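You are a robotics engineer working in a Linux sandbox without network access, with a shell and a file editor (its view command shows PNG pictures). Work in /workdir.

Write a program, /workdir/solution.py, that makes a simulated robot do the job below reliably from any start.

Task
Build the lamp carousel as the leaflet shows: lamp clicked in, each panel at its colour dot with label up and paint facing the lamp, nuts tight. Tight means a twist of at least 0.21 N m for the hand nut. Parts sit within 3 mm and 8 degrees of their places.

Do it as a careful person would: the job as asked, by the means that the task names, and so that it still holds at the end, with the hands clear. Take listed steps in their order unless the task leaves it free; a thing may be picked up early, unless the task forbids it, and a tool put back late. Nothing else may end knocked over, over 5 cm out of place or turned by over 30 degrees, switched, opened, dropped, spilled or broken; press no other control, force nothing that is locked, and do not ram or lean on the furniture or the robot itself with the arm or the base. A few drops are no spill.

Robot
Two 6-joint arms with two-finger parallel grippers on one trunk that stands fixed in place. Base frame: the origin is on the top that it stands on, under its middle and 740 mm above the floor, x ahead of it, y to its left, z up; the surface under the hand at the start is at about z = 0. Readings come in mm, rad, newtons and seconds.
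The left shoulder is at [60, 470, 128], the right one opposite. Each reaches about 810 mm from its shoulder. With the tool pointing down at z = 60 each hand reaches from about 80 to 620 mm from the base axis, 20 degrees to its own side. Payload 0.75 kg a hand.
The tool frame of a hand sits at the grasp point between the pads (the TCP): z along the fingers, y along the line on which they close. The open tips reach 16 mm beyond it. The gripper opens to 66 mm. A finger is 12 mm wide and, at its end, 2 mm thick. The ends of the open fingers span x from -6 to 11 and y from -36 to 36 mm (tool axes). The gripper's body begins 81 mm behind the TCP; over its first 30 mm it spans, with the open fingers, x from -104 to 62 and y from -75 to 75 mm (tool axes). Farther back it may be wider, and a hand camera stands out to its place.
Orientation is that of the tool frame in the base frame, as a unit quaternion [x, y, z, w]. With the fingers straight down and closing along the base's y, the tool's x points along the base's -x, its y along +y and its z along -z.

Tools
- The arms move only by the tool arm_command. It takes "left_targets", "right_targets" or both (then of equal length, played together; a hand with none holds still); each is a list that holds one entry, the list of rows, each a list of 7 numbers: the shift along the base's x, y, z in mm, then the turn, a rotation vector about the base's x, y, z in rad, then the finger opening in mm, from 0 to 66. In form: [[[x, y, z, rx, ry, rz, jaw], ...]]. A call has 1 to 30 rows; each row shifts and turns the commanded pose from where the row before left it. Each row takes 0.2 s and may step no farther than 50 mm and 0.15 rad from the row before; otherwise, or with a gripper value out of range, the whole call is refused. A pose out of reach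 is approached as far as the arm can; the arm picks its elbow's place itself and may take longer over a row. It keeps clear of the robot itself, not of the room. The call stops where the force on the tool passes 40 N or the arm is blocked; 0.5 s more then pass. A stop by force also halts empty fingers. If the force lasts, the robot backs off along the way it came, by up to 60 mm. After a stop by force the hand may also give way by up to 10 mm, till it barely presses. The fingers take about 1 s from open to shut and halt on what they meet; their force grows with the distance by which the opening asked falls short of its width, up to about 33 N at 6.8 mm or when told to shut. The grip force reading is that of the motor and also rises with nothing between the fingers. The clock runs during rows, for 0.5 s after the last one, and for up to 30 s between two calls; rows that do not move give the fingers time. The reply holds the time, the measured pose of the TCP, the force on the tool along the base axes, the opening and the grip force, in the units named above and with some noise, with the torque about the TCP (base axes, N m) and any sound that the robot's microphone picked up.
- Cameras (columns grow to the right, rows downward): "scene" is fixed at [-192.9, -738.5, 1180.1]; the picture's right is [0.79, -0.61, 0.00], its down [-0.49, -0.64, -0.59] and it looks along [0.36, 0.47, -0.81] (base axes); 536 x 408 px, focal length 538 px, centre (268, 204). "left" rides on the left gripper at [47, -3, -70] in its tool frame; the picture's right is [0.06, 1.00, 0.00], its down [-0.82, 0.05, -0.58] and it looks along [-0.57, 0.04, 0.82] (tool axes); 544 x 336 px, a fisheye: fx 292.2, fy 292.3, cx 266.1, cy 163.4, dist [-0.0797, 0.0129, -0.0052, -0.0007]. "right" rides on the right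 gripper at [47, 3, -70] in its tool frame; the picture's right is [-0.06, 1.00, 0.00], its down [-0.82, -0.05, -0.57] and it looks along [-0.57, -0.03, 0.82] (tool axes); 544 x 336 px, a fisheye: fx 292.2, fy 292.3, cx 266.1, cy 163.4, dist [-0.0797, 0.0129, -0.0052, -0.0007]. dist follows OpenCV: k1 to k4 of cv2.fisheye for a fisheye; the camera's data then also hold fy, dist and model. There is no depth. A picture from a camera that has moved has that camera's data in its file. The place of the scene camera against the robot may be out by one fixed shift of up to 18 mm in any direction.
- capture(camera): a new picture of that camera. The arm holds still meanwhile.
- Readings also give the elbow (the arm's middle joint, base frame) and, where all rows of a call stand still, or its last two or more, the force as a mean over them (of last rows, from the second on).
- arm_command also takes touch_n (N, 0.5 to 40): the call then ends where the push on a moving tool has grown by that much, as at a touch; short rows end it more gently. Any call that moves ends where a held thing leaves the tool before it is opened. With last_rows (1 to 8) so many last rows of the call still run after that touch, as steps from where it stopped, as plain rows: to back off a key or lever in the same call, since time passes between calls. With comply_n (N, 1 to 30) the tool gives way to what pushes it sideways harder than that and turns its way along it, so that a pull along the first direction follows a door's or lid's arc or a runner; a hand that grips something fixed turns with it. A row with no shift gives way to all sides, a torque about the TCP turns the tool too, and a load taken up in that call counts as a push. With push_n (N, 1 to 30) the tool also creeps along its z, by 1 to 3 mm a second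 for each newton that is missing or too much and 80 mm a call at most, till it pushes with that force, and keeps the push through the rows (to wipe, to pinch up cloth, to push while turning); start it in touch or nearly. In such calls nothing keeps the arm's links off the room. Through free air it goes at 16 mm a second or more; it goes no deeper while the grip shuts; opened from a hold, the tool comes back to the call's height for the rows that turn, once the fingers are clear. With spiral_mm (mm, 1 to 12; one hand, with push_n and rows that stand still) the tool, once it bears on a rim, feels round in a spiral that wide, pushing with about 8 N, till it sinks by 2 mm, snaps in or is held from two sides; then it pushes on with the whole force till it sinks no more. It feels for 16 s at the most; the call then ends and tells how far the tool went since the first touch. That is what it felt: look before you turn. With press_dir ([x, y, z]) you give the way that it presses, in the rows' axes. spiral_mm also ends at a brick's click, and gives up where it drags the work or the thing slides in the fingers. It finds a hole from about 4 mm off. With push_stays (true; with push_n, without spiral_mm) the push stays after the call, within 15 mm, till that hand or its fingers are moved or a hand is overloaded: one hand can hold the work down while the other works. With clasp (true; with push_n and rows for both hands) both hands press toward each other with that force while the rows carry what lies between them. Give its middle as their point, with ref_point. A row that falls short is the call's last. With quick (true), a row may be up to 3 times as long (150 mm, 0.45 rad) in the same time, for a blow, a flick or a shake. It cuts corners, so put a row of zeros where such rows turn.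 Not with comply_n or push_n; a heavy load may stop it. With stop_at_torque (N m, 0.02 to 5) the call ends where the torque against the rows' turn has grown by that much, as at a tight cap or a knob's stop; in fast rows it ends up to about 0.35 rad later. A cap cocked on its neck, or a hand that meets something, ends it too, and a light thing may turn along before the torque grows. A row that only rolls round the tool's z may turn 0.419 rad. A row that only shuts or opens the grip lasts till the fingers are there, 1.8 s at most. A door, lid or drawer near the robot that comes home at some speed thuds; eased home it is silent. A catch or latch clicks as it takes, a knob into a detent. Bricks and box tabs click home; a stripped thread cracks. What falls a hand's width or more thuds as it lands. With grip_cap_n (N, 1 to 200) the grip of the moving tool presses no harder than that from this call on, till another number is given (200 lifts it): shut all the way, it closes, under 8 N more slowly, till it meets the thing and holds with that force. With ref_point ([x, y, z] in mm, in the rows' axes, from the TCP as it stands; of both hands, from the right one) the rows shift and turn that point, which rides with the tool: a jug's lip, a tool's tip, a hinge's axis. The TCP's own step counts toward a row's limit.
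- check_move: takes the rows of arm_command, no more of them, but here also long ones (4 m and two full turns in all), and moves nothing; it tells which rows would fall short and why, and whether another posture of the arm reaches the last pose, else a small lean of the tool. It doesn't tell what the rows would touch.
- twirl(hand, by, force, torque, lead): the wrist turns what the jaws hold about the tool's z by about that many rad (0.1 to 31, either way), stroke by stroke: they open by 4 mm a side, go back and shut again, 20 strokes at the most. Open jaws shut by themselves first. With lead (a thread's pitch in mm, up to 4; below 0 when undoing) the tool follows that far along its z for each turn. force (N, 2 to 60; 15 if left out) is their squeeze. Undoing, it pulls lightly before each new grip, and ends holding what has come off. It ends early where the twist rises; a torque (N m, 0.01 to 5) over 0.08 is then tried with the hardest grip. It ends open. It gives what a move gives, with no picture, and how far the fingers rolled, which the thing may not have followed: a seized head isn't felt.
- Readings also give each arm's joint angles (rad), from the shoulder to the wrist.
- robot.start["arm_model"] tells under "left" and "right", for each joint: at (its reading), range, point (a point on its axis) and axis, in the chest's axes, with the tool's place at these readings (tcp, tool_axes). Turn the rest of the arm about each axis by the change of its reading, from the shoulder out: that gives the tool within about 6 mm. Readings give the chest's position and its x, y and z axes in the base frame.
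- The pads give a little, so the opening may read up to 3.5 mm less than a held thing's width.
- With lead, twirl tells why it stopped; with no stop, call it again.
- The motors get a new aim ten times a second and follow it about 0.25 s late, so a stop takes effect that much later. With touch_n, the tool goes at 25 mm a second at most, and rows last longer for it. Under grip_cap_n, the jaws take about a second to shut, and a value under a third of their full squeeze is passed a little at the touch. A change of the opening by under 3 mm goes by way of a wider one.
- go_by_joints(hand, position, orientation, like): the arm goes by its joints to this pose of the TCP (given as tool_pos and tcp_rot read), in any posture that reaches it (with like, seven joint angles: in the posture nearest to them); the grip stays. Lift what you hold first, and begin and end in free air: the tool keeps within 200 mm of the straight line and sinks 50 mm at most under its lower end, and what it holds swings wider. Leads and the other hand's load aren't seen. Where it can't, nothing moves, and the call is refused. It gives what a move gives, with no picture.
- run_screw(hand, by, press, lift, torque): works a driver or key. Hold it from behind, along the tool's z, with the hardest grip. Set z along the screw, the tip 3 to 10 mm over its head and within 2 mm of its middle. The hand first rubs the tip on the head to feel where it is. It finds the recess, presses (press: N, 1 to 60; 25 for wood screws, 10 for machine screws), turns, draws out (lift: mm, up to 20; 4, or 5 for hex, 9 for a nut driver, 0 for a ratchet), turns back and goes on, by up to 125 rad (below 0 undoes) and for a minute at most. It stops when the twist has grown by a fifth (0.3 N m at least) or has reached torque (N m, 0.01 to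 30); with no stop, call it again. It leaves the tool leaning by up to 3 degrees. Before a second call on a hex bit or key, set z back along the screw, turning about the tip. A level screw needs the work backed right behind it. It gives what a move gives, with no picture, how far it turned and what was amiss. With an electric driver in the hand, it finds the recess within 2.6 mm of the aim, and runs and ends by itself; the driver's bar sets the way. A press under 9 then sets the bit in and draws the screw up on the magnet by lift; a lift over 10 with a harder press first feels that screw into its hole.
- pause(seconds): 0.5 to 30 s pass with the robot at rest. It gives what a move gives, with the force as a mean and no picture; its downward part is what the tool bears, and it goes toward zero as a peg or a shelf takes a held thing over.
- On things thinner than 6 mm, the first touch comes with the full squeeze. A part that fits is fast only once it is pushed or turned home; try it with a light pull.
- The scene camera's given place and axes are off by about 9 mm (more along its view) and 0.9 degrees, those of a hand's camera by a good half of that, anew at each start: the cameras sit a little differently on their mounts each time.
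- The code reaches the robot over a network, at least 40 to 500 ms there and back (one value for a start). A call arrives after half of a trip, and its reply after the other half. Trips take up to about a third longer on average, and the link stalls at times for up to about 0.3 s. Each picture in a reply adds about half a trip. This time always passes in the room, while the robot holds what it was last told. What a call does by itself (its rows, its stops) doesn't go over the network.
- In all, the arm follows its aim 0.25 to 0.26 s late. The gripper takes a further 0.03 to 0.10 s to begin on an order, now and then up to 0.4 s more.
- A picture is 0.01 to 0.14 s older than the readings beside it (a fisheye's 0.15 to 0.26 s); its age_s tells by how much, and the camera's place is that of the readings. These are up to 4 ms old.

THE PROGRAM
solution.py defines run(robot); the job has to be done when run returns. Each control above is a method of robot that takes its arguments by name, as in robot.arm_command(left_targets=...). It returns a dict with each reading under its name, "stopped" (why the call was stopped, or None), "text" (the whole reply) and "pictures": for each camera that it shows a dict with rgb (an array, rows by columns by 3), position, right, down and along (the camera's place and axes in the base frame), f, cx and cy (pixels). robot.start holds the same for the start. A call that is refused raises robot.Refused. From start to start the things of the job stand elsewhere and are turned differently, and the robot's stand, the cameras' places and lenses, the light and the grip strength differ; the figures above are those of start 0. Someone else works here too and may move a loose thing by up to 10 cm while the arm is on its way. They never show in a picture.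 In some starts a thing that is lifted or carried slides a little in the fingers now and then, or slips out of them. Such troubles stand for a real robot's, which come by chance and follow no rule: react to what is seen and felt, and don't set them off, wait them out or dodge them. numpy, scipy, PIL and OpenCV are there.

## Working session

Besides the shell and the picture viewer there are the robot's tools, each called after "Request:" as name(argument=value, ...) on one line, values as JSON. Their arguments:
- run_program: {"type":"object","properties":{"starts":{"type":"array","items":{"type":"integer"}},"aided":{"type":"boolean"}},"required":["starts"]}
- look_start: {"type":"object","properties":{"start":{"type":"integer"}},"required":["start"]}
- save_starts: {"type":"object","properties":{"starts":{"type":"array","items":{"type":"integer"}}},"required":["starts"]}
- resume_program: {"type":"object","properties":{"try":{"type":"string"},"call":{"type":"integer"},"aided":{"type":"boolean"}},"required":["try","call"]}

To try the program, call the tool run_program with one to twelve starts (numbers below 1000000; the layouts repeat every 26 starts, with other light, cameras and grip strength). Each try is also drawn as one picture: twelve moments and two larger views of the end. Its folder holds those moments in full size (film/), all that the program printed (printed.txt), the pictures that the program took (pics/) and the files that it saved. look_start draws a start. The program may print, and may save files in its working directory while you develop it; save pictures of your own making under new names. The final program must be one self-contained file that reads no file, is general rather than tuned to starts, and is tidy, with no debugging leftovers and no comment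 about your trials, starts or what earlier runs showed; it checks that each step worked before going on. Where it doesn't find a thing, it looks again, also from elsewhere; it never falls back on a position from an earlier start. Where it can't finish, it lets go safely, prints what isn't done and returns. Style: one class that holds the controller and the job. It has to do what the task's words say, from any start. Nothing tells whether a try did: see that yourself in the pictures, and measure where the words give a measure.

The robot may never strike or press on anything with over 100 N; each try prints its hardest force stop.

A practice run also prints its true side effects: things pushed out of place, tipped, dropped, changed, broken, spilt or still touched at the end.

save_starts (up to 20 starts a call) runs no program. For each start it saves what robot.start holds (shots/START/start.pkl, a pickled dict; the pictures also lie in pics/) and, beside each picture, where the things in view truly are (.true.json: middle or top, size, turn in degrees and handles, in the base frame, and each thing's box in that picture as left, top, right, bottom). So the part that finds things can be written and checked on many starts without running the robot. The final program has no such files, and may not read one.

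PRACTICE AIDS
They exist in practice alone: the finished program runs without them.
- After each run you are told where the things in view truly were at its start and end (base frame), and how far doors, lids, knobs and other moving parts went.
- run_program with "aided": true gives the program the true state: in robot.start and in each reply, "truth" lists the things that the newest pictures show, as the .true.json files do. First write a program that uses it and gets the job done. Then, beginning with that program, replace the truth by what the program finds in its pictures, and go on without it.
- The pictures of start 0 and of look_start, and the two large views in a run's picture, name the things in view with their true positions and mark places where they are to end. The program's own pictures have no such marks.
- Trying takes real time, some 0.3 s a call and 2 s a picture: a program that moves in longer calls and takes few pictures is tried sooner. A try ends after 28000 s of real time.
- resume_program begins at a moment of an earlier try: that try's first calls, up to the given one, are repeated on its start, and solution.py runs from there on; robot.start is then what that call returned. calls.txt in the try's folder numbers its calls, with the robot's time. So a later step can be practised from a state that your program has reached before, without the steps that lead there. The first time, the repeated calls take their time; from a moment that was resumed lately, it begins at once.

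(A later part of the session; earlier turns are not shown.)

```bash
cd /workdir; cat src/g_job.py src/x_dev.py; cat tmp/common.py tmp/j.py
```

```text
    # ------------------------------------------------------------ the job

    def free_spots(self, thing):
        """Seats on the bare table that both arms reach best."""
        spots = lattice(range(60, 480, 35), range(-210, 220, 35), [0])
        room = clearance(spots[:, None] + np.outer((60, 110), Z), 0, self.solids((thing, self.left, self.right)), 60)
        spots = spots[(room > 55) & (clearance(spots[:, None] + 45 * Z, 0, self.solids((thing, self.left, self.right)), 60) > 44.9)]
        reach = np.maximum(*(length(spots - shoulder) for shoulder in SHOULDER.values()))
        return [seat_on(None, pose(place=spot), 0) for spot in spots[np.argsort(reach)[:24:2]]]

    def click_in(self, arm):
        for _ in range(4):
            if not self.clicked:
                self.push(arm, -3 * Z)
        if not self.clicked:
            raise RuntimeError("the lamp didn't click")

    def fetch(self, thing, seat, stops):
        """Gets a part into a hand, by a grip with which it can go to its seat or to one of the stops."""
        if not any(arm.held is thing for arm in self.arms.values()):
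            self.move = self.plan(thing, seat, stops)
            if self.move.merit < 0.01 and thing.seat.slack:
                self.move = max(self.move, self.rescue(thing, seat), key=lambda move: move.merit)
            self.note("===", thing.name, self.move.arm.name, "merit", round(self.move.merit, 3), "lean", round(np.arccos(-self.move.grip[2, 2] * 0.99999) / DEG), "final" if self.move.seat is seat else "relay" if self.move.seat else "rescue", apply(self.move.grip, PINCH))
            if self.move.merit <= 0:
                raise RuntimeError(f"no grip brings the {thing.name} to its place")
            self.park(self.other(self.move.arm))
            self.take(thing, self.move)
        if thing.kind == "panel" and thing.seat.slack:
            self.check_paint(self.move.arm)
        for _ in range(4):
            self.move.seat = self.destination(self.move, [seat, *stops])
            if self.move.seat:
                return
            self.hand_over(self.move.arm, [seat, *stops])
        self.lay_down(self.move.arm)
        raise RuntimeError(f"no hand got a good hold of the {thing.name}")

    def carry(self, thing, seat, stops):
        """One move of a part, to its seat or to a stop on the way there."""
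        self.fetch(thing, seat, stops)
        arm, self.clicked = self.move.arm, False
        local = self.put(arm, self.move.seat)
        if self.move.seat is seat and thing.kind == "nut":
            arm.held, thing.seat = None, seat
            self.assume(thing, self.base, shift(*local[:2, 3], THREAD_START - LEAD * thing.turned)
                        @ spin(2, heading(self.relative(thing, self.base)[:3, 0])), (0.3, 0.3, 0.3, 0.005, 0.005, 0.1))
            return
        if self.move.seat is seat and thing.kind == "lamp":
            self.click_in(arm)
        self.release(arm, self.move.seat, local)
        self.inspect(thing, local, arm)

    def inspect(self, thing, local, arm):
        """Checks that a part has stayed where a hand let go of it."""
        lookers = [self.other(arm), arm, arm, self.other(arm)] if thing.parent else [arm, arm]
        for k, looker in enumerate(lookers):
            if k >= len(lookers) / 2:
                self.watch(looker, thing, self.base)
            shot = self.snap(looker)
            self.see(shot, self.base)
            if self.see(shot, thing, 0.52, spread(2, 2, 6, 0.03, 0.03, 0.03)):
                self.note("left", k, to_twist(inverse(local) @ thing.local) * np.repeat([1, 1 / DEG], 3))
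                self.real(thing)
                if not thing.parent or (thing.local - local)[2, 3] < 4:
                    return
        thing.seat = seat_on(thing.parent, local, thing.seat.gates[0])
        raise RuntimeError(f"the {thing.name} hasn't stayed in place")

    def back_off(self, arm):
        """Opens a hand that carries nothing, and draws a hand out from between the parts."""
        if arm.held and not self.feels(arm):
            self.lose(arm)
        if arm.held is None and arm.jaw < 1:
            self.set_jaw(arm, arm.opening + 12)
        if self.room(arm, arm.joints, self.solids((arm, arm.held))) < 15:
            self.slide(arm, 35 * (Z if arm.held else -self.frame(arm)[:3, 2]), PINCH, free=False)

    def regroup(self, thing):
        """After a mishap: frees the hands, looks over the table and finds again whatever has moved."""
        for arm in self.arms.values():
            self.back_off(arm)
        shots = []
        missing = [each for each in self.things if each.kind in MARKS and each.kind in EDGES and each.parent is None and each is not thing]
        for views in OVERLOOKS:
            shots += self.overlook(views)
            missing = [each for each in missing if not self.find_again(shots, each)]
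            if not any(each is self.base for each in missing) and self.recover(shots, thing):
                self.fell_at = None
                return
        raise LookupError(f"lost sight of the {'base' if any(each is self.base for each in missing) else thing.name}")

    def find_again(self, shots, thing):
        if self.confirm(shots, thing):
            return True
        if thing is self.base:
            self.loosen(thing, 9 * SHIFTED)
            return self.confirm(shots, thing) or self.find_base(shots)
        return thing.kind in MARKS and thing.parent is None and not thing.seat.slack and self.find(shots, thing.kind, thing)

    def recover(self, shots, thing):
        """Makes sure of the part that is wanted, be it in a hand, where it stood, or wherever it has fallen."""
        middle = apply(self.frame(thing), MIDDLE[thing.kind] * Z)
        for arm in self.arms.values():
            if arm.held is thing:
                if self.unseen < 4 or any(self.see(self.look_at(middle, 170, 280, lambda eye: self.rng.random()), thing, 0.6, self.play(arm, 5, 4, 0.3, 0.2)) for _ in range(3)):
                    self.unseen = 0
                    return True
                self.lay_down(arm)
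        if self.fell_at is None:
            return not thing.seat.slack and self.find_again(shots, thing) or self.hunt(shots, thing, middle)
        return self.hunt(shots, thing, self.fell_at)

    def fit(self, thing, seat, stops=()):
        """Brings a part to its seat, going on from wherever a mishap leaves it."""
        trouble, moves, self.misfits = None, 0, []
        for _ in range(10):
            try:
                if trouble:
                    self.regroup(thing)
                trouble = None
                if thing.seat is not seat:
                    spots = self.free_spots(thing) if thing.kind in STANDS_ALONE else []
                    self.carry(thing, seat, [*stops, *spots] if moves < 2 else [])
                    moves += 1
                if thing.seat is seat:
                    if thing.kind == "panel":
                        self.stand_upright(thing)
                    if thing.kind == "nut":
                        self.screw_down(thing, self.move)
                    return
            except RuntimeError as mishap:
                self.note("MISHAP", mishap)
                print(f"Trying again: {mishap}.")
                trouble, moves = mishap, 0
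                self.misfits += [(arm.name, self.frame(arm)) for arm in self.arms.values() if self.fell_at is None]
        raise RuntimeError(f"gave up on the {thing.name}")

    def fit_alike(self, kind, seats, relay):
        """Brings like parts to their seats, the one that is hardest to reach first."""
        parts = self.named(kind)
        seats = sorted(seats, key=lambda seat: self.plan(parts[0], seat).merit)
        for k, seat in enumerate(seats):
            part = max(parts, key=lambda each: self.plan(each, seat, self.free_spots(each)[:4] * (not relay)).merit)
            parts = [each for each in parts if each is not part]
            self.fit(part, seat, seats[k + 1:] * relay)
            self.to_do.remove(kind)

    def build(self):
        """The steps of the leaflet, in its order."""
        self.survey()
        slots = {colour + " panel": seat_on(self.base, slot, HOLDER_TOP - PLATE) for colour, slot in SLOTS.items()}
        seats = {"lamp": seat_on(self.base, shift(0, 0, PLATE), SOCKET_TOP - PLATE),
                 "narrow tube": seat_on(self.base, shift(0, 0, PLATE), 126, SOCKET_TOP - PLATE),
                 "wide tube": seat_on(self.base, shift(0, 0, PLATE), 126, HUB_TOP - PLATE),
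                 "lid": seat_on(self.base, shift(0, 0, 123), 19), **slots}
        while self.to_do[0] in seats:
            name = self.to_do[0]
            self.fit(*self.named(name), seats[name], [slots[each] for each in self.to_do[1:] if each in slots and name in slots])
            self.to_do.remove(name)
        self.fit_alike("spacer", [seat_on(self.base, rod @ shift(0, 0, PLATE), ROD_TOP - PLATE) for rod in RODS], True)
        for name in slots:
            self.fit(*self.named(name), slots[name])
        self.fit(*self.named("ring"), seat_on(self.base, shift(0, 0, 138), ROD_TOP - 138))
        self.to_do.remove("ring")
        self.fit_alike("nut", [seat_on(self.base, rod @ shift(0, 0, ROD_TOP - 3), 3, lean=7 * DEG) for rod in RODS], False)

    def withdraw(self):
        """Puts back or lays down what a hand still holds, and takes both hands away from the work."""
        for arm in self.arms.values():
            with suppress(RuntimeError, self.robot.Refused):
                if arm.held and self.feels(arm) and not arm.held.seat.slack:
                    self.release(arm, arm.held.seat, self.put(arm, arm.held.seat))
            with suppress(RuntimeError, self.robot.Refused):
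                self.back_off(arm)
                if arm.held:
                    self.lay_down(arm)
                self.park(arm)

    def work(self):
        try:
            self.build()
            print("The carousel is built.")
        except (RuntimeError, LookupError, self.robot.Refused) as reason:
            self.note(__import__("traceback").format_exc())
            print(f"Stopped: {reason}. Not done: {', '.join(self.to_do)}.")
        self.withdraw()


def run(robot):
    Builder(robot).work()


# ================= dev harness
import pickle, time, os, traceback, copy
cv2.setNumThreads(1)
np.set_printoptions(precision=2, suppress=True, linewidth=220)


class Tap:
    def __init__(s, robot):
        s.r = robot; s.start = robot.start; s.Refused = getattr(robot, 'Refused', KeyError); s.n = 0; s.log = []; s.truth = {}; s.events = []; s.t = 0; s.fr = []

    def __getattr__(s, name):
        if name.startswith('_'): raise AttributeError(name)
        def call(**k):
            r = getattr(s.r, name)(**k); s.n += 1; s.t = r.get('time_s', s.t)
            if r.get('heard') or r.get('stopped'): s.events.append((s.n, r.get('heard'), r.get('stopped')))
            s.log.append((s.n, name, k, {a: b for a, b in r.items() if a != 'pictures'}))
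            if 'truth' in r and name == 'capture': s.truth = r['truth']
            return r
        return call


def overlay(shot, marks, sc=2):
    im = cv2.resize(shot.lens['rgb'][:, :, ::-1], None, fx=sc, fy=sc, interpolation=cv2.INTER_CUBIC).copy()
    for name, uv, fits in marks:
        for p, f in zip(uv, fits):
            cv2.circle(im, tuple(np.round(((p + 0.5) * sc - 0.5) * 16).astype(int)), 14, (0, 255, 0) if f > .5 else (255, 0, 255), -1, cv2.LINE_AA, 4)
    return cv2.rotate(im, cv2.ROTATE_180)


class Dev(Builder):
    quiet = False; files = True

    def __init__(s, robot):
        s.out = open('dev.txt', 'a') if s.files else None; s.shot = None
        Builder.__init__(s, robot if isinstance(robot, Tap) else Tap(robot))

    def note(s, *a):
        while getattr(s.robot, 'events', None): s.note('EVENT', s.robot.events.pop(0))
        t = f'[{s.robot.n} {s.robot.t:.0f}s cpu{time.process_time():.0f}] ' + ' '.join(str(x) for x in a)
        if s.out: s.out.write(t + '\n'); s.out.flush()
        elif not s.quiet: print(t)

    def state(s):
        return {k: v for k, v in s.__dict__.items() if k not in ('robot', 'out', 'shot')}

    def flush_shot(s):
        if s.shot is not None and s.files:
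            os.makedirs('ov', exist_ok=True); cv2.imwrite(f'ov/{s.shot.n:04d}.jpg', overlay(s.shot, s.shot.marks), [1, 88])
        s.shot = None

    def prepare(s, arm, picture):
        s.flush_shot()
        if s.files:
            os.makedirs('st', exist_ok=True); pickle.dump((s.state(), arm.name, picture), open(f'st/{s.robot.n:04d}.pkl', 'wb'))
        shot = Builder.prepare(s, arm, picture); s.mark(shot); return shot

    def mark(s, shot):
        if not hasattr(shot, 'marks'): shot.marks = []; shot.n = s.robot.n; s.shot = shot

    def match(s, shot, thing, *a, **k):
        s.mark(shot); fr = s.relative(thing, shot.arm.camera); sg = np.sqrt(np.diag(s.doubt(thing, shot.arm.camera)))
        f = Builder.match(s, shot, thing, *a, **k)
        if f is not None:
            shot.marks.append((thing.name, project(shot.lens, apply(fr @ from_twist(f.twist), f.edges[:, :3])), f.fits))
            if thing.kind != 'hand' or f.share < 0.8:
                s.note(f'  {shot.arm.name[0]} sees {thing.name} n{len(f.edges)} sh{f.share:.2f} sur{f.surprise:.1f}', f.twist[:3].round(1), (f.twist[3:] / DEG).round(1), 'sg', sg[:3].round(1), (sg[3:] / DEG).round(1))
        else: s.note(f'  {shot.arm.name[0]} no view of {thing.name}')
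        return f

    def travel(s, arm, tool, **k):
        r = Builder.travel(s, arm, tool, **k)
        e = to_twist(inverse(tool) @ s.frame(arm))
        s.note('travel', arm.name[0], tool[:3, 3].round(), 'q', arm.joints, 'miss', e[:3].round(1), (e[3:] / DEG).round(1), '' if r else 'NO WAY'); return r

    def slide(s, arm, way, point=(0, 0, 0), *a, **k):
        p = apply(s.frame(arm), point); Builder.slide(s, arm, way, point, *a, **k)
        s.note('slide', arm.name[0], way.round(1), 'miss', (apply(s.frame(arm), point) - p - way).round(1))

    def learn_lag(s, arm, joints, aims, turned, free):
        s.robot.fr.append((s.robot.n, arm.name, joints, aims, arm.joints, free, arm.in_step, arm.held.kind if arm.held else None, arm.lag.copy()))
        Builder.learn_lag(s, arm, joints, aims, turned, free)

    def set_jaw(s, arm, *a, **k):
        Builder.set_jaw(s, arm, *a, **k); s.note('jaw', arm.name[0], arm.jaw, '->', arm.opening, s.reply[arm.name + '_gripper_force'])

    def save(s, tag):
        pickle.dump((s.state(), s.robot.n), open(f'ck_{tag}.pkl', 'wb')); s.note('CHECKPOINT', tag)

    @classmethod
    def resume(c, robot, path):
        s = c.__new__(c); s.out = open('dev.txt', 'a'); s.shot = None; s.robot = Tap(robot)
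        st, s.robot.n = pickle.load(open('/workdir/runs/' + path, 'rb')); s.__dict__.update(st); return s

    def real(s, thing):
        names = {'lamp': 'xenon lamp', 'narrow tube': 'narrow filter tube', 'wide tube': 'wide filter tube', 'lid': 'filter lid', 'spacer': 'spacer tube', 'ring': 'top ring', 'nut': 'hand nut', 'base': 'carousel base'}
        name = names.get(thing.kind) or thing.name.replace('panel', 'exposure panel')
        tr = s.robot.truth; tr = tr['things'] if isinstance(tr, dict) and tr else tr
        s.note('TRUE', thing.name, [(t['centre'], t['yaw'], t['tilt']) for t in tr if t['name'] == name], 'est', s.frame(thing)[:3, 3].round(1))

    def finish(s):
        s.flush_shot(); pickle.dump(s.robot.log, open('log.pkl', 'wb')); pickle.dump(s.robot.fr, open('fr.pkl', 'wb'))

    def from_truth(s, truth):
        tr = {}
        for t in (truth['things'] if isinstance(truth, dict) else truth): tr.setdefault(t['name'], []).append(t)
        at = lambda t, a=0, z=0: shift(t['centre'][0], t['centre'][1], z) @ spin(2, (t['yaw'] + a) * DEG)
        flat = lambda d, a: (d, d, 0.02, 1e-4, 1e-4, a * DEG)
        s.base = s.add('base', at(tr['carousel base'][0], 90), flat(2, 1))
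        P = np.array([tr[c + ' exposure panel'][0]['centre'] for c in ('yellow', 'blue', 'purple', 'orange') if c + ' exposure panel' in tr])
        t = tr['red exposure panel'][0]; s.panel_rack = s.add('panel rack', at(t, 90) @ shift(-38, 0, 0), flat(3, 1))
        s.panels = {c: s.add('panel', sl, (0.7, 0.8, 0.1, 0.01, 0.03, 0.015), s.panel_rack, c + ' panel') for c, sl in zip(('yellow', 'green', 'blue', 'purple', 'red', 'orange'), RACK_SLOTS)}
        s.lamp_rack = s.add('lamp rack', at(tr['xenon lamp'][0], 90) @ shift(0, -78, 0), flat(2, 1))
        s.lamp = s.add('lamp', RACK_PEGS[0], (0.5, 0.5, 0.1, 0.015, 0.015, 1e-4), s.lamp_rack)
        s.spacers = [s.add('spacer', p, (0.5, 0.5, 0.1, 0.01, 0.01, 1e-4), s.lamp_rack) for p in RACK_PEGS[1:]]
        s.narrow = s.add('narrow tube', at(tr['narrow filter tube'][0]), flat(2, 0.01))
        s.wide = s.add('wide tube', at(tr['wide filter tube'][0]), flat(2, 0.01))
        s.lid = s.add('lid', at(tr['filter lid'][0]), flat(2, 0.01))
        s.ring = s.add('ring', at(tr['top ring'][0], 90, 14), flat(2, 1))
        s.nuts = [s.add('nut', at(t), flat(2, 0.01)) for t in tr.get('hand nut', [])]
        s.walls = ROOM_WALLS
        for t in s.things: t.seat = seat_on(t.parent, t.local, {'lamp': 14, 'spacer': 30, 'panel': 16}.get(t.kind, 0))

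def layout_of(robot):
    import json, glob
    tr = robot.start['truth']; tr = tr['things'] if isinstance(tr, dict) else tr
    B = [t for t in tr if t['name'] == 'carousel base'][0]['centre'][:2]; R = [t for t in tr if t['name'] == 'top ring'][0]['centre'][:2]
    return int(np.argmin(length(np.array(LAYOUTS) - (B + R))))


def dev_run(robot, job, cls=None):
    b = (cls or Dev)(robot); pickle.dump(robot.start, open('start.pkl', 'wb'))
    try: job(b)
    except Exception as e:
        b.note(traceback.format_exc()); print('FAILED', repr(e))
    print('left to do', b.to_do, 'calls', b.robot.n, 'cpu', round(time.process_time()))
    b.finish()
LAYOUTS = [[191.0, -5.0, 323.0, 326.0], [290.0, -11.0, 465.0, 264.0], [249.0, -23.0, 416.0, 347.0], [270.0, -21.0, 427.0, 294.0], [284.0, -12.0, 486.0, 298.0], [267.0, -5.0, 436.0, 313.0], [237.0, 39.0, 415.0, 366.0], [210.0, -27.0, 404.0, 282.0], [261.0, -25.0, 485.0, 308.0], [254.0, -12.0, 448.0, 298.0], [285.0, 0.0, 435.0, 285.0], [215.0, 34.0, 418.0, 351.0], [285.0, 0.0, 505.0, 280.0], [284.0, 42.0, 425.0, 336.0], [287.0, -61.0, 439.0, 222.0], [346.0, -65.0, 496.0, 228.0], [322.0, -15.0, 469.0, 299.0], [304.0, -8.0, 478.0, 291.0], [281.0, -7.0, 477.0, 280.0], [268.0, -12.0, 438.0, 272.0], [322.0, -19.0, 494.0, 295.0], [285.0, 0.0, 451.0, 279.0], [263.0, -20.0, 467.0, 277.0], [249.0, -20.0, 447.0, 316.0], [285.0, -100.0, 470.0, 220.0], [308.0, 32.0, 428.0, 341.0]]
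class Tipper(Dev):
    def stand_upright(s, panel):
        Dev.stand_upright(s, panel)
        late = 'spacer' not in s.to_do
        if s.rng.random() < (0.5 if late else 0.34):
            move = s.plan(panel, panel.seat); k = s.rng.choice([1, 2]); s.note('TIP', panel.name, k, 'late' if late else 'early', round(move.merit, 3))
            if move.merit <= 0: return
            s.park(s.other(move.arm)); s.approach(panel, move); s.set_jaw(move.arm, LOOSELY)
            s.settle(move.arm, apply(s.frame(s.base) @ panel.seat.local @ STANCES[k] @ move.grip, PINCH), PINCH, 1.5, 2)
            move.arm.held = panel; s.release(move.arm, panel.seat, panel.seat.local)
            Dev.stand_upright(s, panel)


def run(robot):
    dev_run(robot, lambda b: b.work(), Tipper)
```

```bash
cd /workdir; cat src/f_survey.py
```

```text
    # ------------------------------------------------------------ finding things

    def review(self, shots):
        """Goes through earlier pictures, with the arms believed to stand as they stood then."""
        now = Record(joints=[arm.joints for arm in self.arms.values()])
        for shot in [*shots, now]:
            for arm, joints in zip(self.arms.values(), shot.joints):
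                self.set_joints(arm, joints)
            if shot is not now:
                yield shot

    def camera_of(self, shot):
        return chain(shot.arm.name, shot.joints[shot.arm is self.right], shot.arm.errors)[-1] @ shot.arm.camera.local

    def family(self, thing):
        """A thing and all that rides with it."""
        return [thing] + [rider for each in self.things if each.parent is thing for rider in self.family(each)]

    def tints_at(self, shots, points, grow=1.0):
        """The mean tint at each point over the pictures that show it; grey where none does."""
        total, count, solids = np.zeros((len(points), 3)), 1e-6, self.solids(self.arms.values(), cameras=True)
        for shot in shots:
            camera = self.camera_of(shot)
            pixels = project(shot.lens, apply(inverse(camera), points))
            seen = (in_view(shot, pixels) & ~hidden(camera[:3, 3], points, solids, grow))[:, None]
            total += seen * (tints_of(sample(shot.rgb, pixels[None])[0]).T - (0, *GREY))
            count += seen
        return total / count + (0, *GREY)

    def scan(self, shots, marks, turns, middle, reach, solids=()):
        """Tries a thing in these turns all over a patch of table, outside the solids. Returns the best score and pose."""
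        groups = [(tint, np.round(apply(turns, points) / CELL).astype(int)) for tint, points in marks]
        pad, (rows, columns) = max(abs(cells[..., :2]).max() for _, cells in groups), 2 * (np.array(reach) // CELL).astype(int) + 1
        grid = np.r_[middle[:2], 0] + CELL * np.dstack([*np.indices((rows + 2 * pad, columns + 2 * pad))
                                                        - np.reshape((rows // 2 + pad, columns // 2 + pad), (2, 1, 1)),
                                                        np.zeros((rows + 2 * pad, columns + 2 * pad))])
        planes = {tint: [likeness(tints_of(shot.rgb), tint) for shot in shots] for tint, _ in marks}

        @lru_cache(maxsize=None)
        def layer(tint, level):
            total = np.zeros(grid.shape[:2], np.complex64)
            for shot, plane in zip(shots, planes[tint]):
                camera, points = self.camera_of(shot), grid + level * CELL * Z
                pixels, coarse = project(shot.lens, apply(inverse(camera), points)), points[2::4, 2::4]
                clear = ~hidden(camera[:3, 3], coarse.reshape(-1, 3), solids, 3).reshape(coarse.shape[:2])
                total += in_view(shot, pixels) * cv2.resize(clear.astype(np.float32), grid.shape[1::-1]) * (sample(plane, pixels) + 1j)
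            return total

        places = grid[pad:pad + rows, pad:pad + columns]
        free, best = clearance(places[:, :, None] + 13 * Z, 0, solids) > 12, (-1, None)
        bare = np.float32(clearance(grid[:, :, None] + 3 * Z, 0, solids, 3) > 0)
        for k, turn in enumerate(turns):
            score = free * (sum(bare[pad + x:pad + x + rows, pad + y:pad + y + columns] for x, y, _ in groups[0][1][k]) / len(marks[0][1])) ** 3
            for tint, cells in groups:
                total = sum(layer(tint, z)[pad + x:pad + x + rows, pad + y:pad + y + columns] for x, y, z in cells[k])
                score *= (total.real / (total.imag + 0.15 * len(cells[k]))) ** (1 / len(groups))
            if score.max() > best[0]:
                best = score.max(), pose(place=places.reshape(-1, 3)[score.argmax()]) @ turn
        return best

    def spot(self, shots, kind, middle=TABLE[0], reach=TABLE[1], skip=(), ruled_out=()):
        """Where a thing of this kind stands clear of all others, or None."""
        marks, angles = MARKS[kind]
        turns = shift(0, 0, 14 * (kind == "ring")) @ spin(2, np.arange(*angles) * DEG)
        taken = [*ROBOT_SOLIDS, *ruled_out, *self.solids((*skip, *self.arms.values()), cameras=True)]
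        score, frame = self.scan(shots, marks, turns, middle, reach, taken)
        self.note("spot", kind, round(score, 2), frame[:3, 3].round(), round(heading(frame[:3, 0]) / DEG))
        return frame if score > 0.42 else None

    def turned_to_dots(self, shot, frame):
        """The base's pose, from one that is right but for sixths of a turn; None if the dots don't tell."""
        dots = apply(frame, np.array([apply(slot, DOT) for slot in SLOTS.values()]))
        tints = self.tints_at([shot], (dots[:, None] + circles((0.1, 4), [0], 6)).reshape(-1, 3), -9).reshape(6, -1, 3)
        colours, hues = (tints[..., 1:] - GREY).mean(1), np.array(list(HUES.values())) * DEG
        fits = np.array([np.exp(-(wrapped(heading(colours) - np.roll(hues, k)) / 0.45) ** 2) @ np.minimum(length(colours) / 0.15, 1)
                         for k in range(6)])
        self.note("dots", fits.round(1))
        return frame @ spin(2, fits.argmax() * 60 * DEG) if fits.max() > np.sort(fits)[-2] + 1.3 else None

    def find_base(self, shots):
        """Finds the base in each picture on its own, which also shows how the arms truly stand."""
        found = False
        for shot in self.review(shots):
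            frame = self.spot([shot], "base", *((self.base.local[:3, 3], (90, 90)) if found else TABLE), self.things)
            frame = None if frame is None else self.turned_to_dots(shot, frame)
            if frame is not None:
                if not found:
                    self.base = self.base or self.add("base", frame, np.zeros(6))
                    self.assume(self.base, None, frame, (60, 60, 0.02, 1e-4, 1e-4, 0.2))
                self.constrain(self.base, shot.arm.camera, to_twist(inverse(self.base.local) @ frame), np.eye(6)[[0, 1, 5]], (5, 5, 0.05))
                found = self.see(shot, self.base, 0.55) or found
        return found

    def confirm(self, shots, thing):
        """Takes in all that the pictures show of a thing. Tells whether they show it, or None if none of them could."""
        verdicts = [self.see(shot, thing, 0.6 if thing.kind == "nut" else 0.5) for shot in self.review(shots)]
        self.note("confirm", thing.name, "".join({True: "Y", False: "n", None: "."}[each] for each in verdicts))
        return verdicts.count(True) > verdicts.count(False) / 2 if set(verdicts) - {None} else None

    def find(self, shots, kind, known=None):
        """Looks for a thing that stands on the table, a new one unless one is given. Tells whether it was found."""
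        thing = known or self.add(kind, shift(0, 0, -500), np.zeros(6))
        before, ruled_out = (thing.parent, thing.local), []
        for _ in range(3):
            frame = self.spot(shots, kind, *TABLE, self.family(thing) + [self.stand] * (kind == "ring"), ruled_out)
            if frame is None:
                break
            if known and kind == "panel rack":
                frame = frame @ spin(2, np.pi * (frame[:3, 0] @ before[1][:3, 0] < 0))
            self.assume(thing, None, frame, (4, 4, 0.02, 1e-4, 1e-4, {"nut": 0.25, "panel rack": 0.05, "lamp rack": 0.04}.get(kind, 1e-4)))
            if kind not in EDGES or self.confirm(shots, thing):
                thing.seat = seat_on(None, thing.local, 0)
                if kind == "ring":
                    self.find_holes(shots, thing)
                return True
            ruled_out += placed(frame, [drum(8, 0, 20)])
        self.assume(thing, *before, (2, 2, 0.02, 1e-4, 1e-4, 0.02))
        if not known:
            self.things.remove(thing)
        return False

    def find_holes(self, shots, ring):
        """Turns the ring to where its holes show, and finds the stand under it."""
        angles, dents = np.arange(0, 360, 1.5) * DEG, 0
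        for shot in shots:
            tints = self.tints_at([shot], apply(ring.local, ROD_CIRCLE * spin(2, angles)[:, :3, 0] + 6 * Z), -2)
            before, after = np.roll(tints, 4, 0), np.roll(tints, -4, 0)
            dent = np.minimum(length(tints - before), length(tints - after)) - length(before - after)
            dents += (np.clip(dent, 0, 0.4) * (np.minimum(before, after)[:, 1] > 0.7)).reshape(3, -1).sum(0)
        dents = dents + 0.7 * (np.roll(dents, 1) + np.roll(dents, -1))
        self.note("holes", dents.argmax() * 1.5, np.sort(dents)[[-1, -3, -6, -10]])
        self.assume(ring, None, ring.local @ spin(2, angles[dents.argmax()] - 30 * DEG), (2, 2, 0.02, 1e-4, 1e-4, 0.02))
        self.confirm(shots, ring)
        frame = self.spot(shots, "ring stand", ring.local[:3, 3], (4, 4), self.things)
        if frame is not None:
            self.stand = self.stand or self.add("ring stand", frame, np.zeros(6))
            self.stand.local = frame

    def overlook(self, views):
        """Pictures of the table from both hands, high above it."""
        shots = []
        for arm, side in ((self.left, 1), (self.right, -1)):
            for x, y, yaw, lean in views:
                if self.visit(arm, shift(x, side * y, 330) @ pointing(-side * yaw * DEG, lean * DEG)):
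                    shots.append(self.snap(arm))
            self.park(arm)
        return shots

    def survey(self):
        """Finds the base and everything that stands round it, looking from more places for what doesn't show."""
        for arm in self.arms.values():
            self.prepare(arm, self.robot.start["pictures"][arm.name])
        for arm in self.arms.values():
            self.park(arm)
        shots, rounds = self.overlook(OVERLOOKS[0]), list(OVERLOOKS[1:])

        def seek(*kinds):
            for kind in kinds:
                while not (self.find_base(shots) if kind == "base" else self.find(shots, kind)):
                    if not rounds:
                        raise LookupError(f"didn't find the {kind}")
                    shots.extend(self.overlook(rounds.pop(0)))

        seek("base", "leaflet", "ring", "lamp rack")
        self.add_rider("lamp", seat_on(*self.named("lamp rack"), RACK_PEGS[0], 14), (0.5, 0.5, 0.1, 0.015, 0.015, 1e-4))
        for peg in RACK_PEGS[1:]:
            self.add_rider("spacer", seat_on(*self.named("lamp rack"), peg, 30), (0.5, 0.5, 0.1, 0.01, 0.01, 1e-4))
        seek("panel rack")
        panels = [self.add_rider("panel", seat_on(*self.named("panel rack"), slot, 16), (0.7, 0.8, 0.1, 0.01, 0.03, 0.015)) for slot in RACK_SLOTS]
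        seek("wide tube", "narrow tube", "lid", "nut", "nut", "nut")
        self.walls = ROOM_WALLS
        self.tell_apart(shots, panels)

    def named(self, name):
        return [thing for thing in self.things if thing.name == name]

    def add_rider(self, kind, seat, sigma):
        self.add(kind, seat.local, sigma, seat.parent).seat = seat
        return self.things[-1]

    def tell_apart(self, shots, panels):
        """Finds each panel's painted side and its colour, looking from other sides until all six are told apart."""
        rack, sides, paints = panels[0].parent, spin(2, np.array([0, np.pi])), np.zeros((12, 2))
        for _ in range(6):
            faces = np.vstack([self.frame(panel) @ sides for panel in panels])
            points = apply(faces, lattice([-1.5], (-12, 0, 12), (60, 72, 84)))
            boards = [board for panel in panels for board in placed(self.frame(panel), SOLIDS["panel"])]

            def frontal(eye):
                return -(unit(eye - points[:, 4]) * faces[:, :3, 0]).sum(1)

            def liking(eye):
                return wanted @ (np.clip(frontal(eye), 0, 0.5) * (~hidden(eye, np.vstack(points), boards)).reshape(12, -1).mean(1))

            for shot in shots:
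                colours = self.tints_at([shot], np.vstack(points), -0.5)[:, 1:].reshape(12, -1, 2) - GREY
                colours = colours[range(12), np.argsort(length(colours))[:, -3]]
                better = (frontal(self.camera_of(shot)[:3, 3]) > 0.22) & (length(colours) > length(paints))
                paints[better] = colours[better]
            vivid = length(paints).reshape(6, 2)
            misses = abs(wrapped(heading(paints.reshape(6, 2, 2)[range(6), vivid.argmax(1)])[:, None] - np.array(list(HUES.values())) * DEG))
            names = linear_sum_assignment(misses ** 2)[1]
            told = (vivid.max(1) > np.maximum(0.38, 1.5 * vivid.min(1))) & (misses[range(6), names] < 28 * DEG)
            self.note("paints", vivid.T.round(2).tolist(), names, (misses[range(6), names] / DEG).round())
            if told.all():
                for panel, side, name in zip(panels, sides[vivid.argmax(1)], names):
                    panel.name, panel.local, panel.seat.local = list(HUES)[name] + " panel", panel.local @ side, panel.seat.local @ side
                return
            wanted = np.repeat(~told, 2) * np.where(length(paints) < 0.01, 1, 0.4) * np.tile(self.rng.uniform(0.5, 1, 2), 6)
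            shots = [self.look_at(apply(rack.local, 70 * Z), 220, 330, liking)]
            self.confirm(shots, rack)
        raise RuntimeError("couldn't tell the panels apart")

    def look_at(self, point, near, far, liking):
        """A picture of a point by a free hand, from where the camera's place is liked best."""
        views = [(liking((tool @ arm.camera.local)[:3, 3]), arm, tool) for arm in self.arms.values() if arm.held is None
                 for tool in self.viewpoints(arm, point, self.solids((arm,)), near, far)]
        for _, arm, tool in sorted(views, key=lambda view: -view[0])[:5]:
            if self.visit(arm, tool):
                return self.snap(arm)
        raise RuntimeError("found no place to look from")
```

```bash
cd /workdir; cat src/g_fallen.py
```

```text
    # ------------------------------------------------------------ finding a part that has fallen

    def traces(self, shot, thing):
        """For each pixel: whether it shows the part's tint or paint, the grain there, and how far the view is free."""
        camera, tints, own = self.camera_of(shot), tints_of(shot.rgb), TINT_OF[thing.kind]
        rows, columns = np.indices(shot.free.shape)[:, 1::3, 1::3]
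        points = apply(camera, pixel_rays(shot.lens, np.c_[columns.ravel(), rows.ravel()]))

        def depth(tints_that_count):
            skip = [each for each in self.things if TINT_OF[each.kind] not in tints_that_count]
            holders = copies(self.base.local @ list(SLOTS.values()), HOLDER) * ("black" in tints_that_count)
            found = sight(camera[:3, 3], points, ROBOT_SOLIDS + holders + self.solids((thing, shot.arm, *skip), cameras=True), 2)
            return cv2.resize(np.minimum(found, 1e4).reshape(rows.shape), shot.free.shape[::-1], interpolation=cv2.INTER_NEAREST)

        explained = np.dstack([depth((own, "motley")), depth(("red", "amber", "blue", "motley"))]) < 1e4
        likeness_of_both = np.dstack([likeness(tints, own), paint_likeness(tints, thing.name)])
        grain = sum(gradient(plane, 1.0) ** 2 for plane in cv2.split(shot.rgb))
        grain = cv2.GaussianBlur(np.dstack([grain.real, grain.imag]) / (abs(grain) + 1)[..., None], (0, 0), 1.5)
        signs = np.dstack([np.minimum(2 * likeness_of_both - 1, np.where(explained, 0.05, 1)), grain])
        return np.dstack([signs * shot.free[..., None], depth(TINT_OF.values())]).astype(np.float32)

    def likely_poses(self, shots, thing, place):
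        """The few poses near a place in which a part best explains what the pictures show and nothing else accounts for."""
        views, flat = [(shot.lens, self.camera_of(shot), self.traces(shot, thing)) for shot in shots], thing.kind == "panel"
        others, middle = ROBOT_SOLIDS + self.solids((thing, self.left, self.right), cameras=True), shift(0, 0, MIDDLE[thing.kind])
        skin, normals, halo = surface_points(placed(inverse(middle), SOLIDS[thing.kind]), self.rng)
        probes, cuts = np.vstack([skin, halo, PANEL_BORDER if flat else skin[::2]]), np.cumsum([len(skin), len(halo)])
        painted, mirror = flat & (normals[:, 0] < -0.5) & (skin[:, 2] < 40), flat & (normals[:, 0] > 0.5)

        def signs(points):
            for lens, camera, maps in views:
                local = apply(inverse(camera), points).astype(np.float32)
                pixels = project(lens, local)
                found = sample(maps, pixels)
                yield camera[:3, 3], pixels, found[..., :4] * (length(local) < found[..., 4] + 6)[..., None]

        def score(frames):
            points, outward, total = apply(frames, probes), normals @ np.swapaxes(frames[:, :3, :3], 1, 2), 0
            for eye, pixels, found in signs(points):
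                way, (on, around, border) = unit(eye - frames[:, :3, 3]), np.split(found, cuts, 1)
                front = np.maximum(outward @ way[:, :, None], 0)[..., 0]
                # The back of a panel is a mirror, and only pale where it shows the ceiling.
                trust = np.where(mirror, np.clip(0.15 + 2 * front * outward[..., 2] - way[:, 2:], 0.05, 0.5), 1)
                spill = np.maximum(around[..., :1 + flat].max(2), 0).mean(1, keepdims=True)
                total += 4 * (front * (np.where(painted, 1.5 * on[..., 1], on[..., 0]) * trust - 0.6 * spill)).mean(1)
                if flat:
                    along = unit(np.roll(pixels[:, cuts[1]:], -1, 1) - pixels[:, cuts[1]:]) @ (1, -1j)
                    total -= 2 * (border[..., 2:] @ (1, 1j) * along ** 2).real.mean(1)
            afloat, far = abs(clearance(points[:, cuts[1]:], 0, others, 12) - 2), length(frames[:, :2, 3] - place[:2])
            return total / len(views) - 0.04 * np.maximum(afloat - 3, 0) - 0.003 * np.clip(far - 90, 0, 100)

        spots = place * (1, 1, 0) + self.rng.uniform(-1, 1, (300, 300, 3)) ** (1, 1, 2) * (240, 240, 140)
        promise = np.maximum(1 + sum(found[..., 0] + flat * (found[..., 1] + (found[..., 1] != 0)) for _, _, found in signs(spots)), 0.05)
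        promise = (promise ** 2 * np.exp(-(length((spots - place)[..., :2]) / 150) ** 2)).ravel()
        turns = Rotation.random(4000, self.rng).as_matrix()
        turns[::2] = (spin(2, self.rng.uniform(-np.pi, np.pi, 2000)) @ spin(1, self.rng.integers(4, size=2000) * np.pi / 2))[:, :3, :3]
        frames = pose(turns, self.rng.choice(spots.reshape(-1, 3), 4000, p=promise / promise.sum())) @ pose(place=-0.8 * self.rng.choice(skin, 4000))
        frames[:, 2, 3] -= np.minimum(apply(frames, skin)[..., 2].min(1), 0)
        return [frame @ inverse(middle) for frame in climb(score, frames, skin, self.rng)]

    def views_of(self, thing, point, count, near, far):
        """Pictures of a point from different sides."""
        shots, ways, solids = [], [], self.solids((thing, self.left, self.right), cameras=True)

        def liking(eye):
            way = unit(eye - point)
            return min([0.7, *(length(way - other) for other in ways)]) + 0.8 * way[2] - hidden(eye, point[None], solids)[0]

        for _ in range(count):
            shots.append(self.look_at(point, near, far, liking))
            ways.append(unit(self.camera_of(shots[-1])[:3, 3] - point))
            for each in self.things:
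                if each.kind in ("base", "panel rack", "lamp rack"):
                    self.see(shots[-1], each)
        return shots

    def best_fit(self, shots, thing, start):
        """Lays a part's edges on some pictures without changing what is believed. Returns the share that fits, and the pose."""
        believed = self.things + [self.left.camera, self.right.camera]
        before = self.cov.copy(), thing.parent, [each.local for each in believed], [arm.errors.copy() for arm in self.arms.values()]
        self.assume(thing, None, start, np.zeros(6))
        self.loosen(thing, tumbled(thing.kind, 4, 0.05))
        self.confirm(shots, thing)
        matches = [found for shot in self.review(shots) if (found := self.match(shot, thing))]
        frame, share = thing.local, sum(found.fits.sum() for found in matches) / (20 + sum(len(found.fits) + 5 for found in matches))
        self.cov, thing.parent = before[:2]
        for each, local in zip(believed, before[2]):
            each.local = local
        for arm, errors in zip(self.arms.values(), before[3]):
            arm.errors = errors
        self.note("fit", round(share, 2), apply(frame, MIDDLE[thing.kind] * Z).round(), round(tilt(frame) / DEG), "gap", self.gaps_under(thing, frame).round(1))
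        return share, frame

    def ranked_fits(self, shots, thing, starts):
        """The poses that a part's edges lead to from these, the best first. It can't be where a like part is."""
        middle, fits = MIDDLE[thing.kind] * Z, [self.best_fit(shots, thing, start) for start in starts]
        others = [apply(self.frame(each), middle) for each in self.things if each.kind == thing.kind and each is not thing]
        return [frame for share, frame in sorted(fits, key=lambda fit: -fit[0])
                if share > 0.45 and all(length(apply(frame, middle) - other) > 12 for other in others)]

    def hunt(self, shots, thing, place):
        """Looks round a place for a part that may lie in any way. Tells whether it was found."""
        shots[:0] = self.views_of(thing, place * (1, 1, 0) + 30 * Z, 4, 280, 380)
        parent, local, middle = thing.parent, thing.local, MIDDLE[thing.kind] * Z
        for frame in self.ranked_fits(shots, thing, [self.frame(thing), *self.likely_poses(shots, thing, place)]):
            self.assume(thing, None, frame, np.zeros(6))
            self.loosen(thing, tumbled(thing.kind, 3, 0.04))
            if not self.confirm(shots, thing):
                continue
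            close = self.views_of(thing, apply(thing.local, middle), 3, 150, 230)
            if thing.kind in SQUAT:
                starts = [thing.local, *pose(place=apply(thing.local, middle)) @ ATTITUDES @ pose(place=-middle)]
                self.assume(thing, None, [*self.ranked_fits(close, thing, starts), thing.local][0], np.zeros(6))
            self.loosen(thing, tumbled(thing.kind, 2, 0.03))
            if not self.confirm(close, thing):
                continue
            ends = np.outer((0, 2), middle)
            if parent and (length(apply(thing.local, ends) - apply(self.frame(parent) @ local, ends)) < (3, 7)).all():
                self.attach(thing, parent)
            else:
                self.accept_fallen(close, thing)
            return True
        self.assume(thing, parent, local, (1, 1, 1, 0.01, 0.01, 0.01))
        return False

    def accept_fallen(self, shots, thing):
        """Settles which way round a fallen part lies, that it doesn't reach into the table, and how far it has to be lifted."""
        self.tell_ends(shots, thing)
        self.loosen(thing, tumbled(thing.kind, 1, 0.01))
        self.confirm(shots, thing)
        skin, up = surface_points(SOLIDS[thing.kind], self.rng, 600)[0], thing.local[2, :3]
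        lowest = skin[(skin @ up).argmin()]
        height, slopes = apply(thing.local, lowest)[2], np.r_[up, np.cross(lowest, up)]
        if height < 3:
            self.constrain(thing, None, slopes * (0.5 - height) / (slopes @ slopes), slopes, 0.7)
        gaps = self.gaps_under(thing, shift(0, 0, np.arange(30, 150, 10)) @ thing.local)
        thing.seat = seat_on(None, thing.local, 30 + 10 * np.argmax(gaps > 4), slack=8)
        self.note("FALLEN", thing.name, apply(thing.local, MIDDLE[thing.kind] * Z).round(1), "z axis", thing.local[:3, 2], "x axis", thing.local[:3, 0], "low", round(height, 1), "gate", thing.seat.gates)
        self.real(thing)

    def gaps_under(self, thing, frames):
        """How far a part at these poses would be from the table and the other things."""
        points = surface_points(SOLIDS[thing.kind], self.rng, 300)[0]
        return clearance(apply(frames, points), 0.6, self.solids((thing, self.left, self.right)))

    def turn_over(self, thing, flip):
        slopes, thing.local = adjoint(inverse(flip)), thing.local @ flip
        self.cov[thing.index] = slopes @ self.cov[thing.index]
        self.cov[:, thing.index] = self.cov[:, thing.index] @ slopes.T

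    def tell_face(self, shots, panel):
        """Turns a panel so that its paint is where the pictures show it. Tells whether they do."""
        flips, scores = flips_about(MIDDLE["panel"]), []
        for frame in self.frame(panel) @ np.vstack([flips, flips @ spin(2, np.pi)]):
            facing_it = [shot for shot in shots if unit(apply(inverse(frame), self.camera_of(shot)[:3, 3]) - 60 * Z)[0] < -0.25]
            tints = self.tints_at(facing_it, apply(frame, lattice([-1.5], (-16, -8, 8, 16), (9, 35, 85, 111))), -0.5)
            rows = paint_likeness(tints.T, panel.name).reshape(4, 4).mean(0)
            scores.append(min(rows[0], rows[1:3].max()) - rows[3])
        self.note("face", panel.name, np.array(scores))
        self.turn_over(panel, flips[np.argmax(scores) % 2] @ spin(2, np.argmax(scores) // 2 * np.pi))
        return max(scores) > 0.4

    def tell_ends(self, shots, thing, margin=0.0):
        """Turns a part end for end if its outline, or how it rests, fits better so by the margin. Tells whether that could be seen."""
        if thing.kind == "panel" and not self.tell_face(shots, thing):
            return False
        flips = flips_about(PAINT_TOP / 2 if thing.kind == "panel" else MIDDLE[thing.kind])
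        frames, scores = self.frame(thing) @ flips, np.array([margin, 0])
        for k in range(2):
            matches = [found for shot in self.review(shots) if (found := self.match(shot, thing, tumbled(thing.kind, 1, 0.01)))]
            scores[k] += sum((found.fits - 0.5).sum() for found in matches) / 100
            if thing.kind == "panel":
                tints = self.tints_at(shots, apply(frames[k], lattice([-1.5], range(-20, 21, 5), (104, 110, 116))), -0.5)
                scores[k] += np.mean((likeness(tints.T, "pale") - 0.5 * likeness(tints.T, "mat")) * (tints[:, 0] != 0))
            self.turn_over(thing, flips[1])
        self.note("ends by edges", scores, "gaps", self.gaps_under(thing, frames))
        if thing.kind in SQUAT:
            scores -= 0.04 * abs(self.gaps_under(thing, frames))
        self.turn_over(thing, flips[np.argmax(frames[:, 2, 2] if thing.kind in EITHER_WAY_UP else scores)])
        return True

    # ------------------------------------------------------------ setting a fallen part right

    def rescue(self, thing, seat):
        """The best grip of any kind on a part as it lies. It should leave the top free for a hand that reaches the seat."""
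        moves, solids = [], self.solids((thing, self.left, self.right))
        for arm, hold in product(self.arms.values(), any_holds(thing.kind)):
            tools = self.frame(thing) @ hold.grips
            lever = apply(hold.grips, PINCH)[:, 2] - MIDDLE[thing.kind]
            merit = self.merit(arm, tools @ shift(0, 0, -thing.seat.slack), thing.seat.gates[0], min(hold.opening, hold.width + 12), solids)
            merit *= tools[:, 2, 2] ** 2 * np.exp(-(lever / 60) ** 2) * np.where(lever > 10, 0.4, 1)
            merit *= 1 if self.seat_merit(self.other(arm), thing, seat).max() > 0 else 0.4
            moves.append(Record(merit=merit.max(), arm=arm, hold=hold, grip=hold.grips[merit.argmax()], seat=None))
        return max(moves, key=lambda move: move.merit)

    def check_paint(self, arm):
        """Holds up a panel that had fallen, and has the other hand look where its paint and its label are."""
        thing, side = arm.held, np.sign(SHOULDER[arm.name][1])
        tools = shift(290, side * 60, 300) @ pointing(-side * self.rng.uniform(0.5, 2, 200), self.rng.uniform(0, 1.3, 200)) @ spin(2, self.rng.uniform(-3, 3, 200))
        for attempt in range(4):
            backs = (tools @ thing.local)[:, :3, 0] * (1 if attempt < 2 else -1)
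            merit = self.merit(arm, tools, 0, arm.opening, self.solids((thing, self.left, self.right)))
            self.park(self.other(arm))
            self.travel(arm, tools[np.argmax(np.maximum(merit, 0) * np.maximum(backs @ (0.3, side, -0.3), 0))])
            self.check_load(arm, self.snap(arm))
            middle, face = apply(self.frame(thing), 60 * Z), self.frame(thing)[:3, 0] * (-1 if attempt < 2 else 1)
            shot = self.look_at(middle, 220, 330, lambda eye: unit(eye - middle) @ face + self.rng.uniform(0, 0.1))
            self.see(shot, thing, 0.5, tumbled("panel", 4, 0.05))
            if self.tell_ends([shot], thing, 0.5):
                self.move.grip, self.move.seat = inverse(thing.local), None
                return
        raise RuntimeError(f"the paint of the {thing.name} doesn't show")

    def hand_over(self, giver, seats):
        """Has the other hand take a part by a grip that serves one of the seats, or else by one that frees its top."""
        thing, taker, usual = giver.held, self.other(giver), HOLDS[giver.held.kind]
        if thing.kind in EITHER_WAY_UP and thing.kind != "ring" and apply(inverse(thing.local), PINCH)[2] > MIDDLE[thing.kind]:
            self.turn_over(thing, flips_about(MIDDLE[thing.kind])[1])
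        worth = np.max([self.seat_merit(taker, thing, seat).max(0) * (0.4 if k else 1) for k, seat in enumerate(seats)], 0)
        offers = [(usual, turn @ grip, value) for turn in usual.turns for grip, value in zip(usual.grips, worth) if value > 0]
        offers += [(hold, grip, 1e-3 if hold.width == usual.width else 3e-4) for hold in any_holds(thing.kind)
                   for grip in hold.grips if apply(grip, PINCH)[2] < MIDDLE[thing.kind] + 5]
        holds, options, worth = (np.array(column) for column in zip(*offers))
        gaps = hand_gaps(thing.local @ options, usual.opening, hand_solids(giver.opening) + finger_solids(giver.opening))
        worth *= np.clip((gaps - 3) / 12, 0, 1) * self.rng.uniform(0.7, 1, len(worth))
        best = np.argsort(-worth)[:min(60, np.count_nonzero(worth))]
        if not len(best):
            raise RuntimeError(f"the other hand has no room to take the {thing.name}")
        holds, options, worth = holds[best], options[best], worth[best]

        def liking(tools):
            """The taking hand's camera sees best with the table behind the part."""
            return worth * (1.1 - (tools @ taker.camera.local)[..., 2, 2]) ** 2

        x, y, z, yaw, lean, roll = self.rng.uniform((220, -70, 260, 0.3, 0, -3), (400, 70, 380, 2.6, 1.6, 3), (600, 6)).T
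        stands = shift(x, y, z) @ pointing(-np.sign(SHOULDER[giver.name][1]) * yaw, lean) @ spin(2, roll)
        solids = self.solids((thing, self.left, self.right))
        ease = self.merit(giver, stands, 0, giver.opening, solids)
        stands, ease = stands[np.argsort(-ease)[:150]], -np.sort(-ease)[:150]
        tools = (stands @ thing.local)[:, None] @ options
        promise = ease * (self.merit(taker, tools, 0, usual.opening, []) * liking(tools)).max(1)
        self.park(taker)
        for stand in stands[np.argsort(-promise)[:4]]:
            if self.travel(giver, stand, optional=True):
                self.check_load(giver, self.snap(giver))
                tools = self.frame(thing) @ options
                merit = self.merit(taker, tools, 0, usual.opening, self.solids((thing, taker))) * liking(tools)
                self.note("HANDOVER", np.sort(promise)[-1].round(3), merit.max().round(3), "usual" if holds[merit.argmax()] is usual else "free", "giver", stand[:3, 2], "taker", tools[merit.argmax(), :3, 2])
                if merit.max() > 0:
                    move = Record(arm=taker, hold=holds[merit.argmax()], grip=options[merit.argmax()], seat=None)
                    self.approach(thing, move)
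                    self.shut_on(taker, thing, move.hold.force)
                    self.set_jaw(giver, giver.hold.opening)
                    giver.held, self.move = None, move
                    self.grasped(taker, thing)
                    self.slide(giver, -HOVER * self.frame(giver)[:3, 2], PINCH)
                    self.check_load(taker, self.snap(taker))
                    self.park(giver)
                    return
        raise RuntimeError(f"the hands can't pass the {thing.name}")

    def lay_down(self, arm):
        """Lowers whatever a hand holds, in any grip, until it is on a free spot of the table, and lets go."""
        thing, yaws = arm.held, np.arange(8) * np.pi / 4
        depth = max(16, apply(thing.local, surface_points(SOLIDS[thing.kind], self.rng, 300)[0])[:, 2].max())
        tools = np.vstack([spot.local @ shift(0, 0, depth + 30) @ pointing(yaws, 0) for spot in self.free_spots(thing)])
        merit = self.merit(arm, tools, 0, 66, self.solids((thing, arm))) * self.gaps_under(thing, shift(0, 0, -10) @ tools @ thing.local).clip(0)
        self.travel(arm, tools[merit.argmax()])
        self.slide(arm, -30 * Z, PINCH, 6, False)
        self.set_jaw(arm, arm.hold.opening)
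        self.lose(arm)
        self.slide(arm, 35 * Z, PINCH)

    def lose(self, arm):
        """A part has left a hand. Until it is found, the best guess is that it is back where it came from."""
        thing, arm.held = arm.held, None
        self.fell_at = apply(self.frame(thing), MIDDLE[thing.kind] * Z)
        self.assume(thing, thing.seat.parent, thing.seat.local, (1, 1, 1, 0.01, 0.01, 0.01))
```

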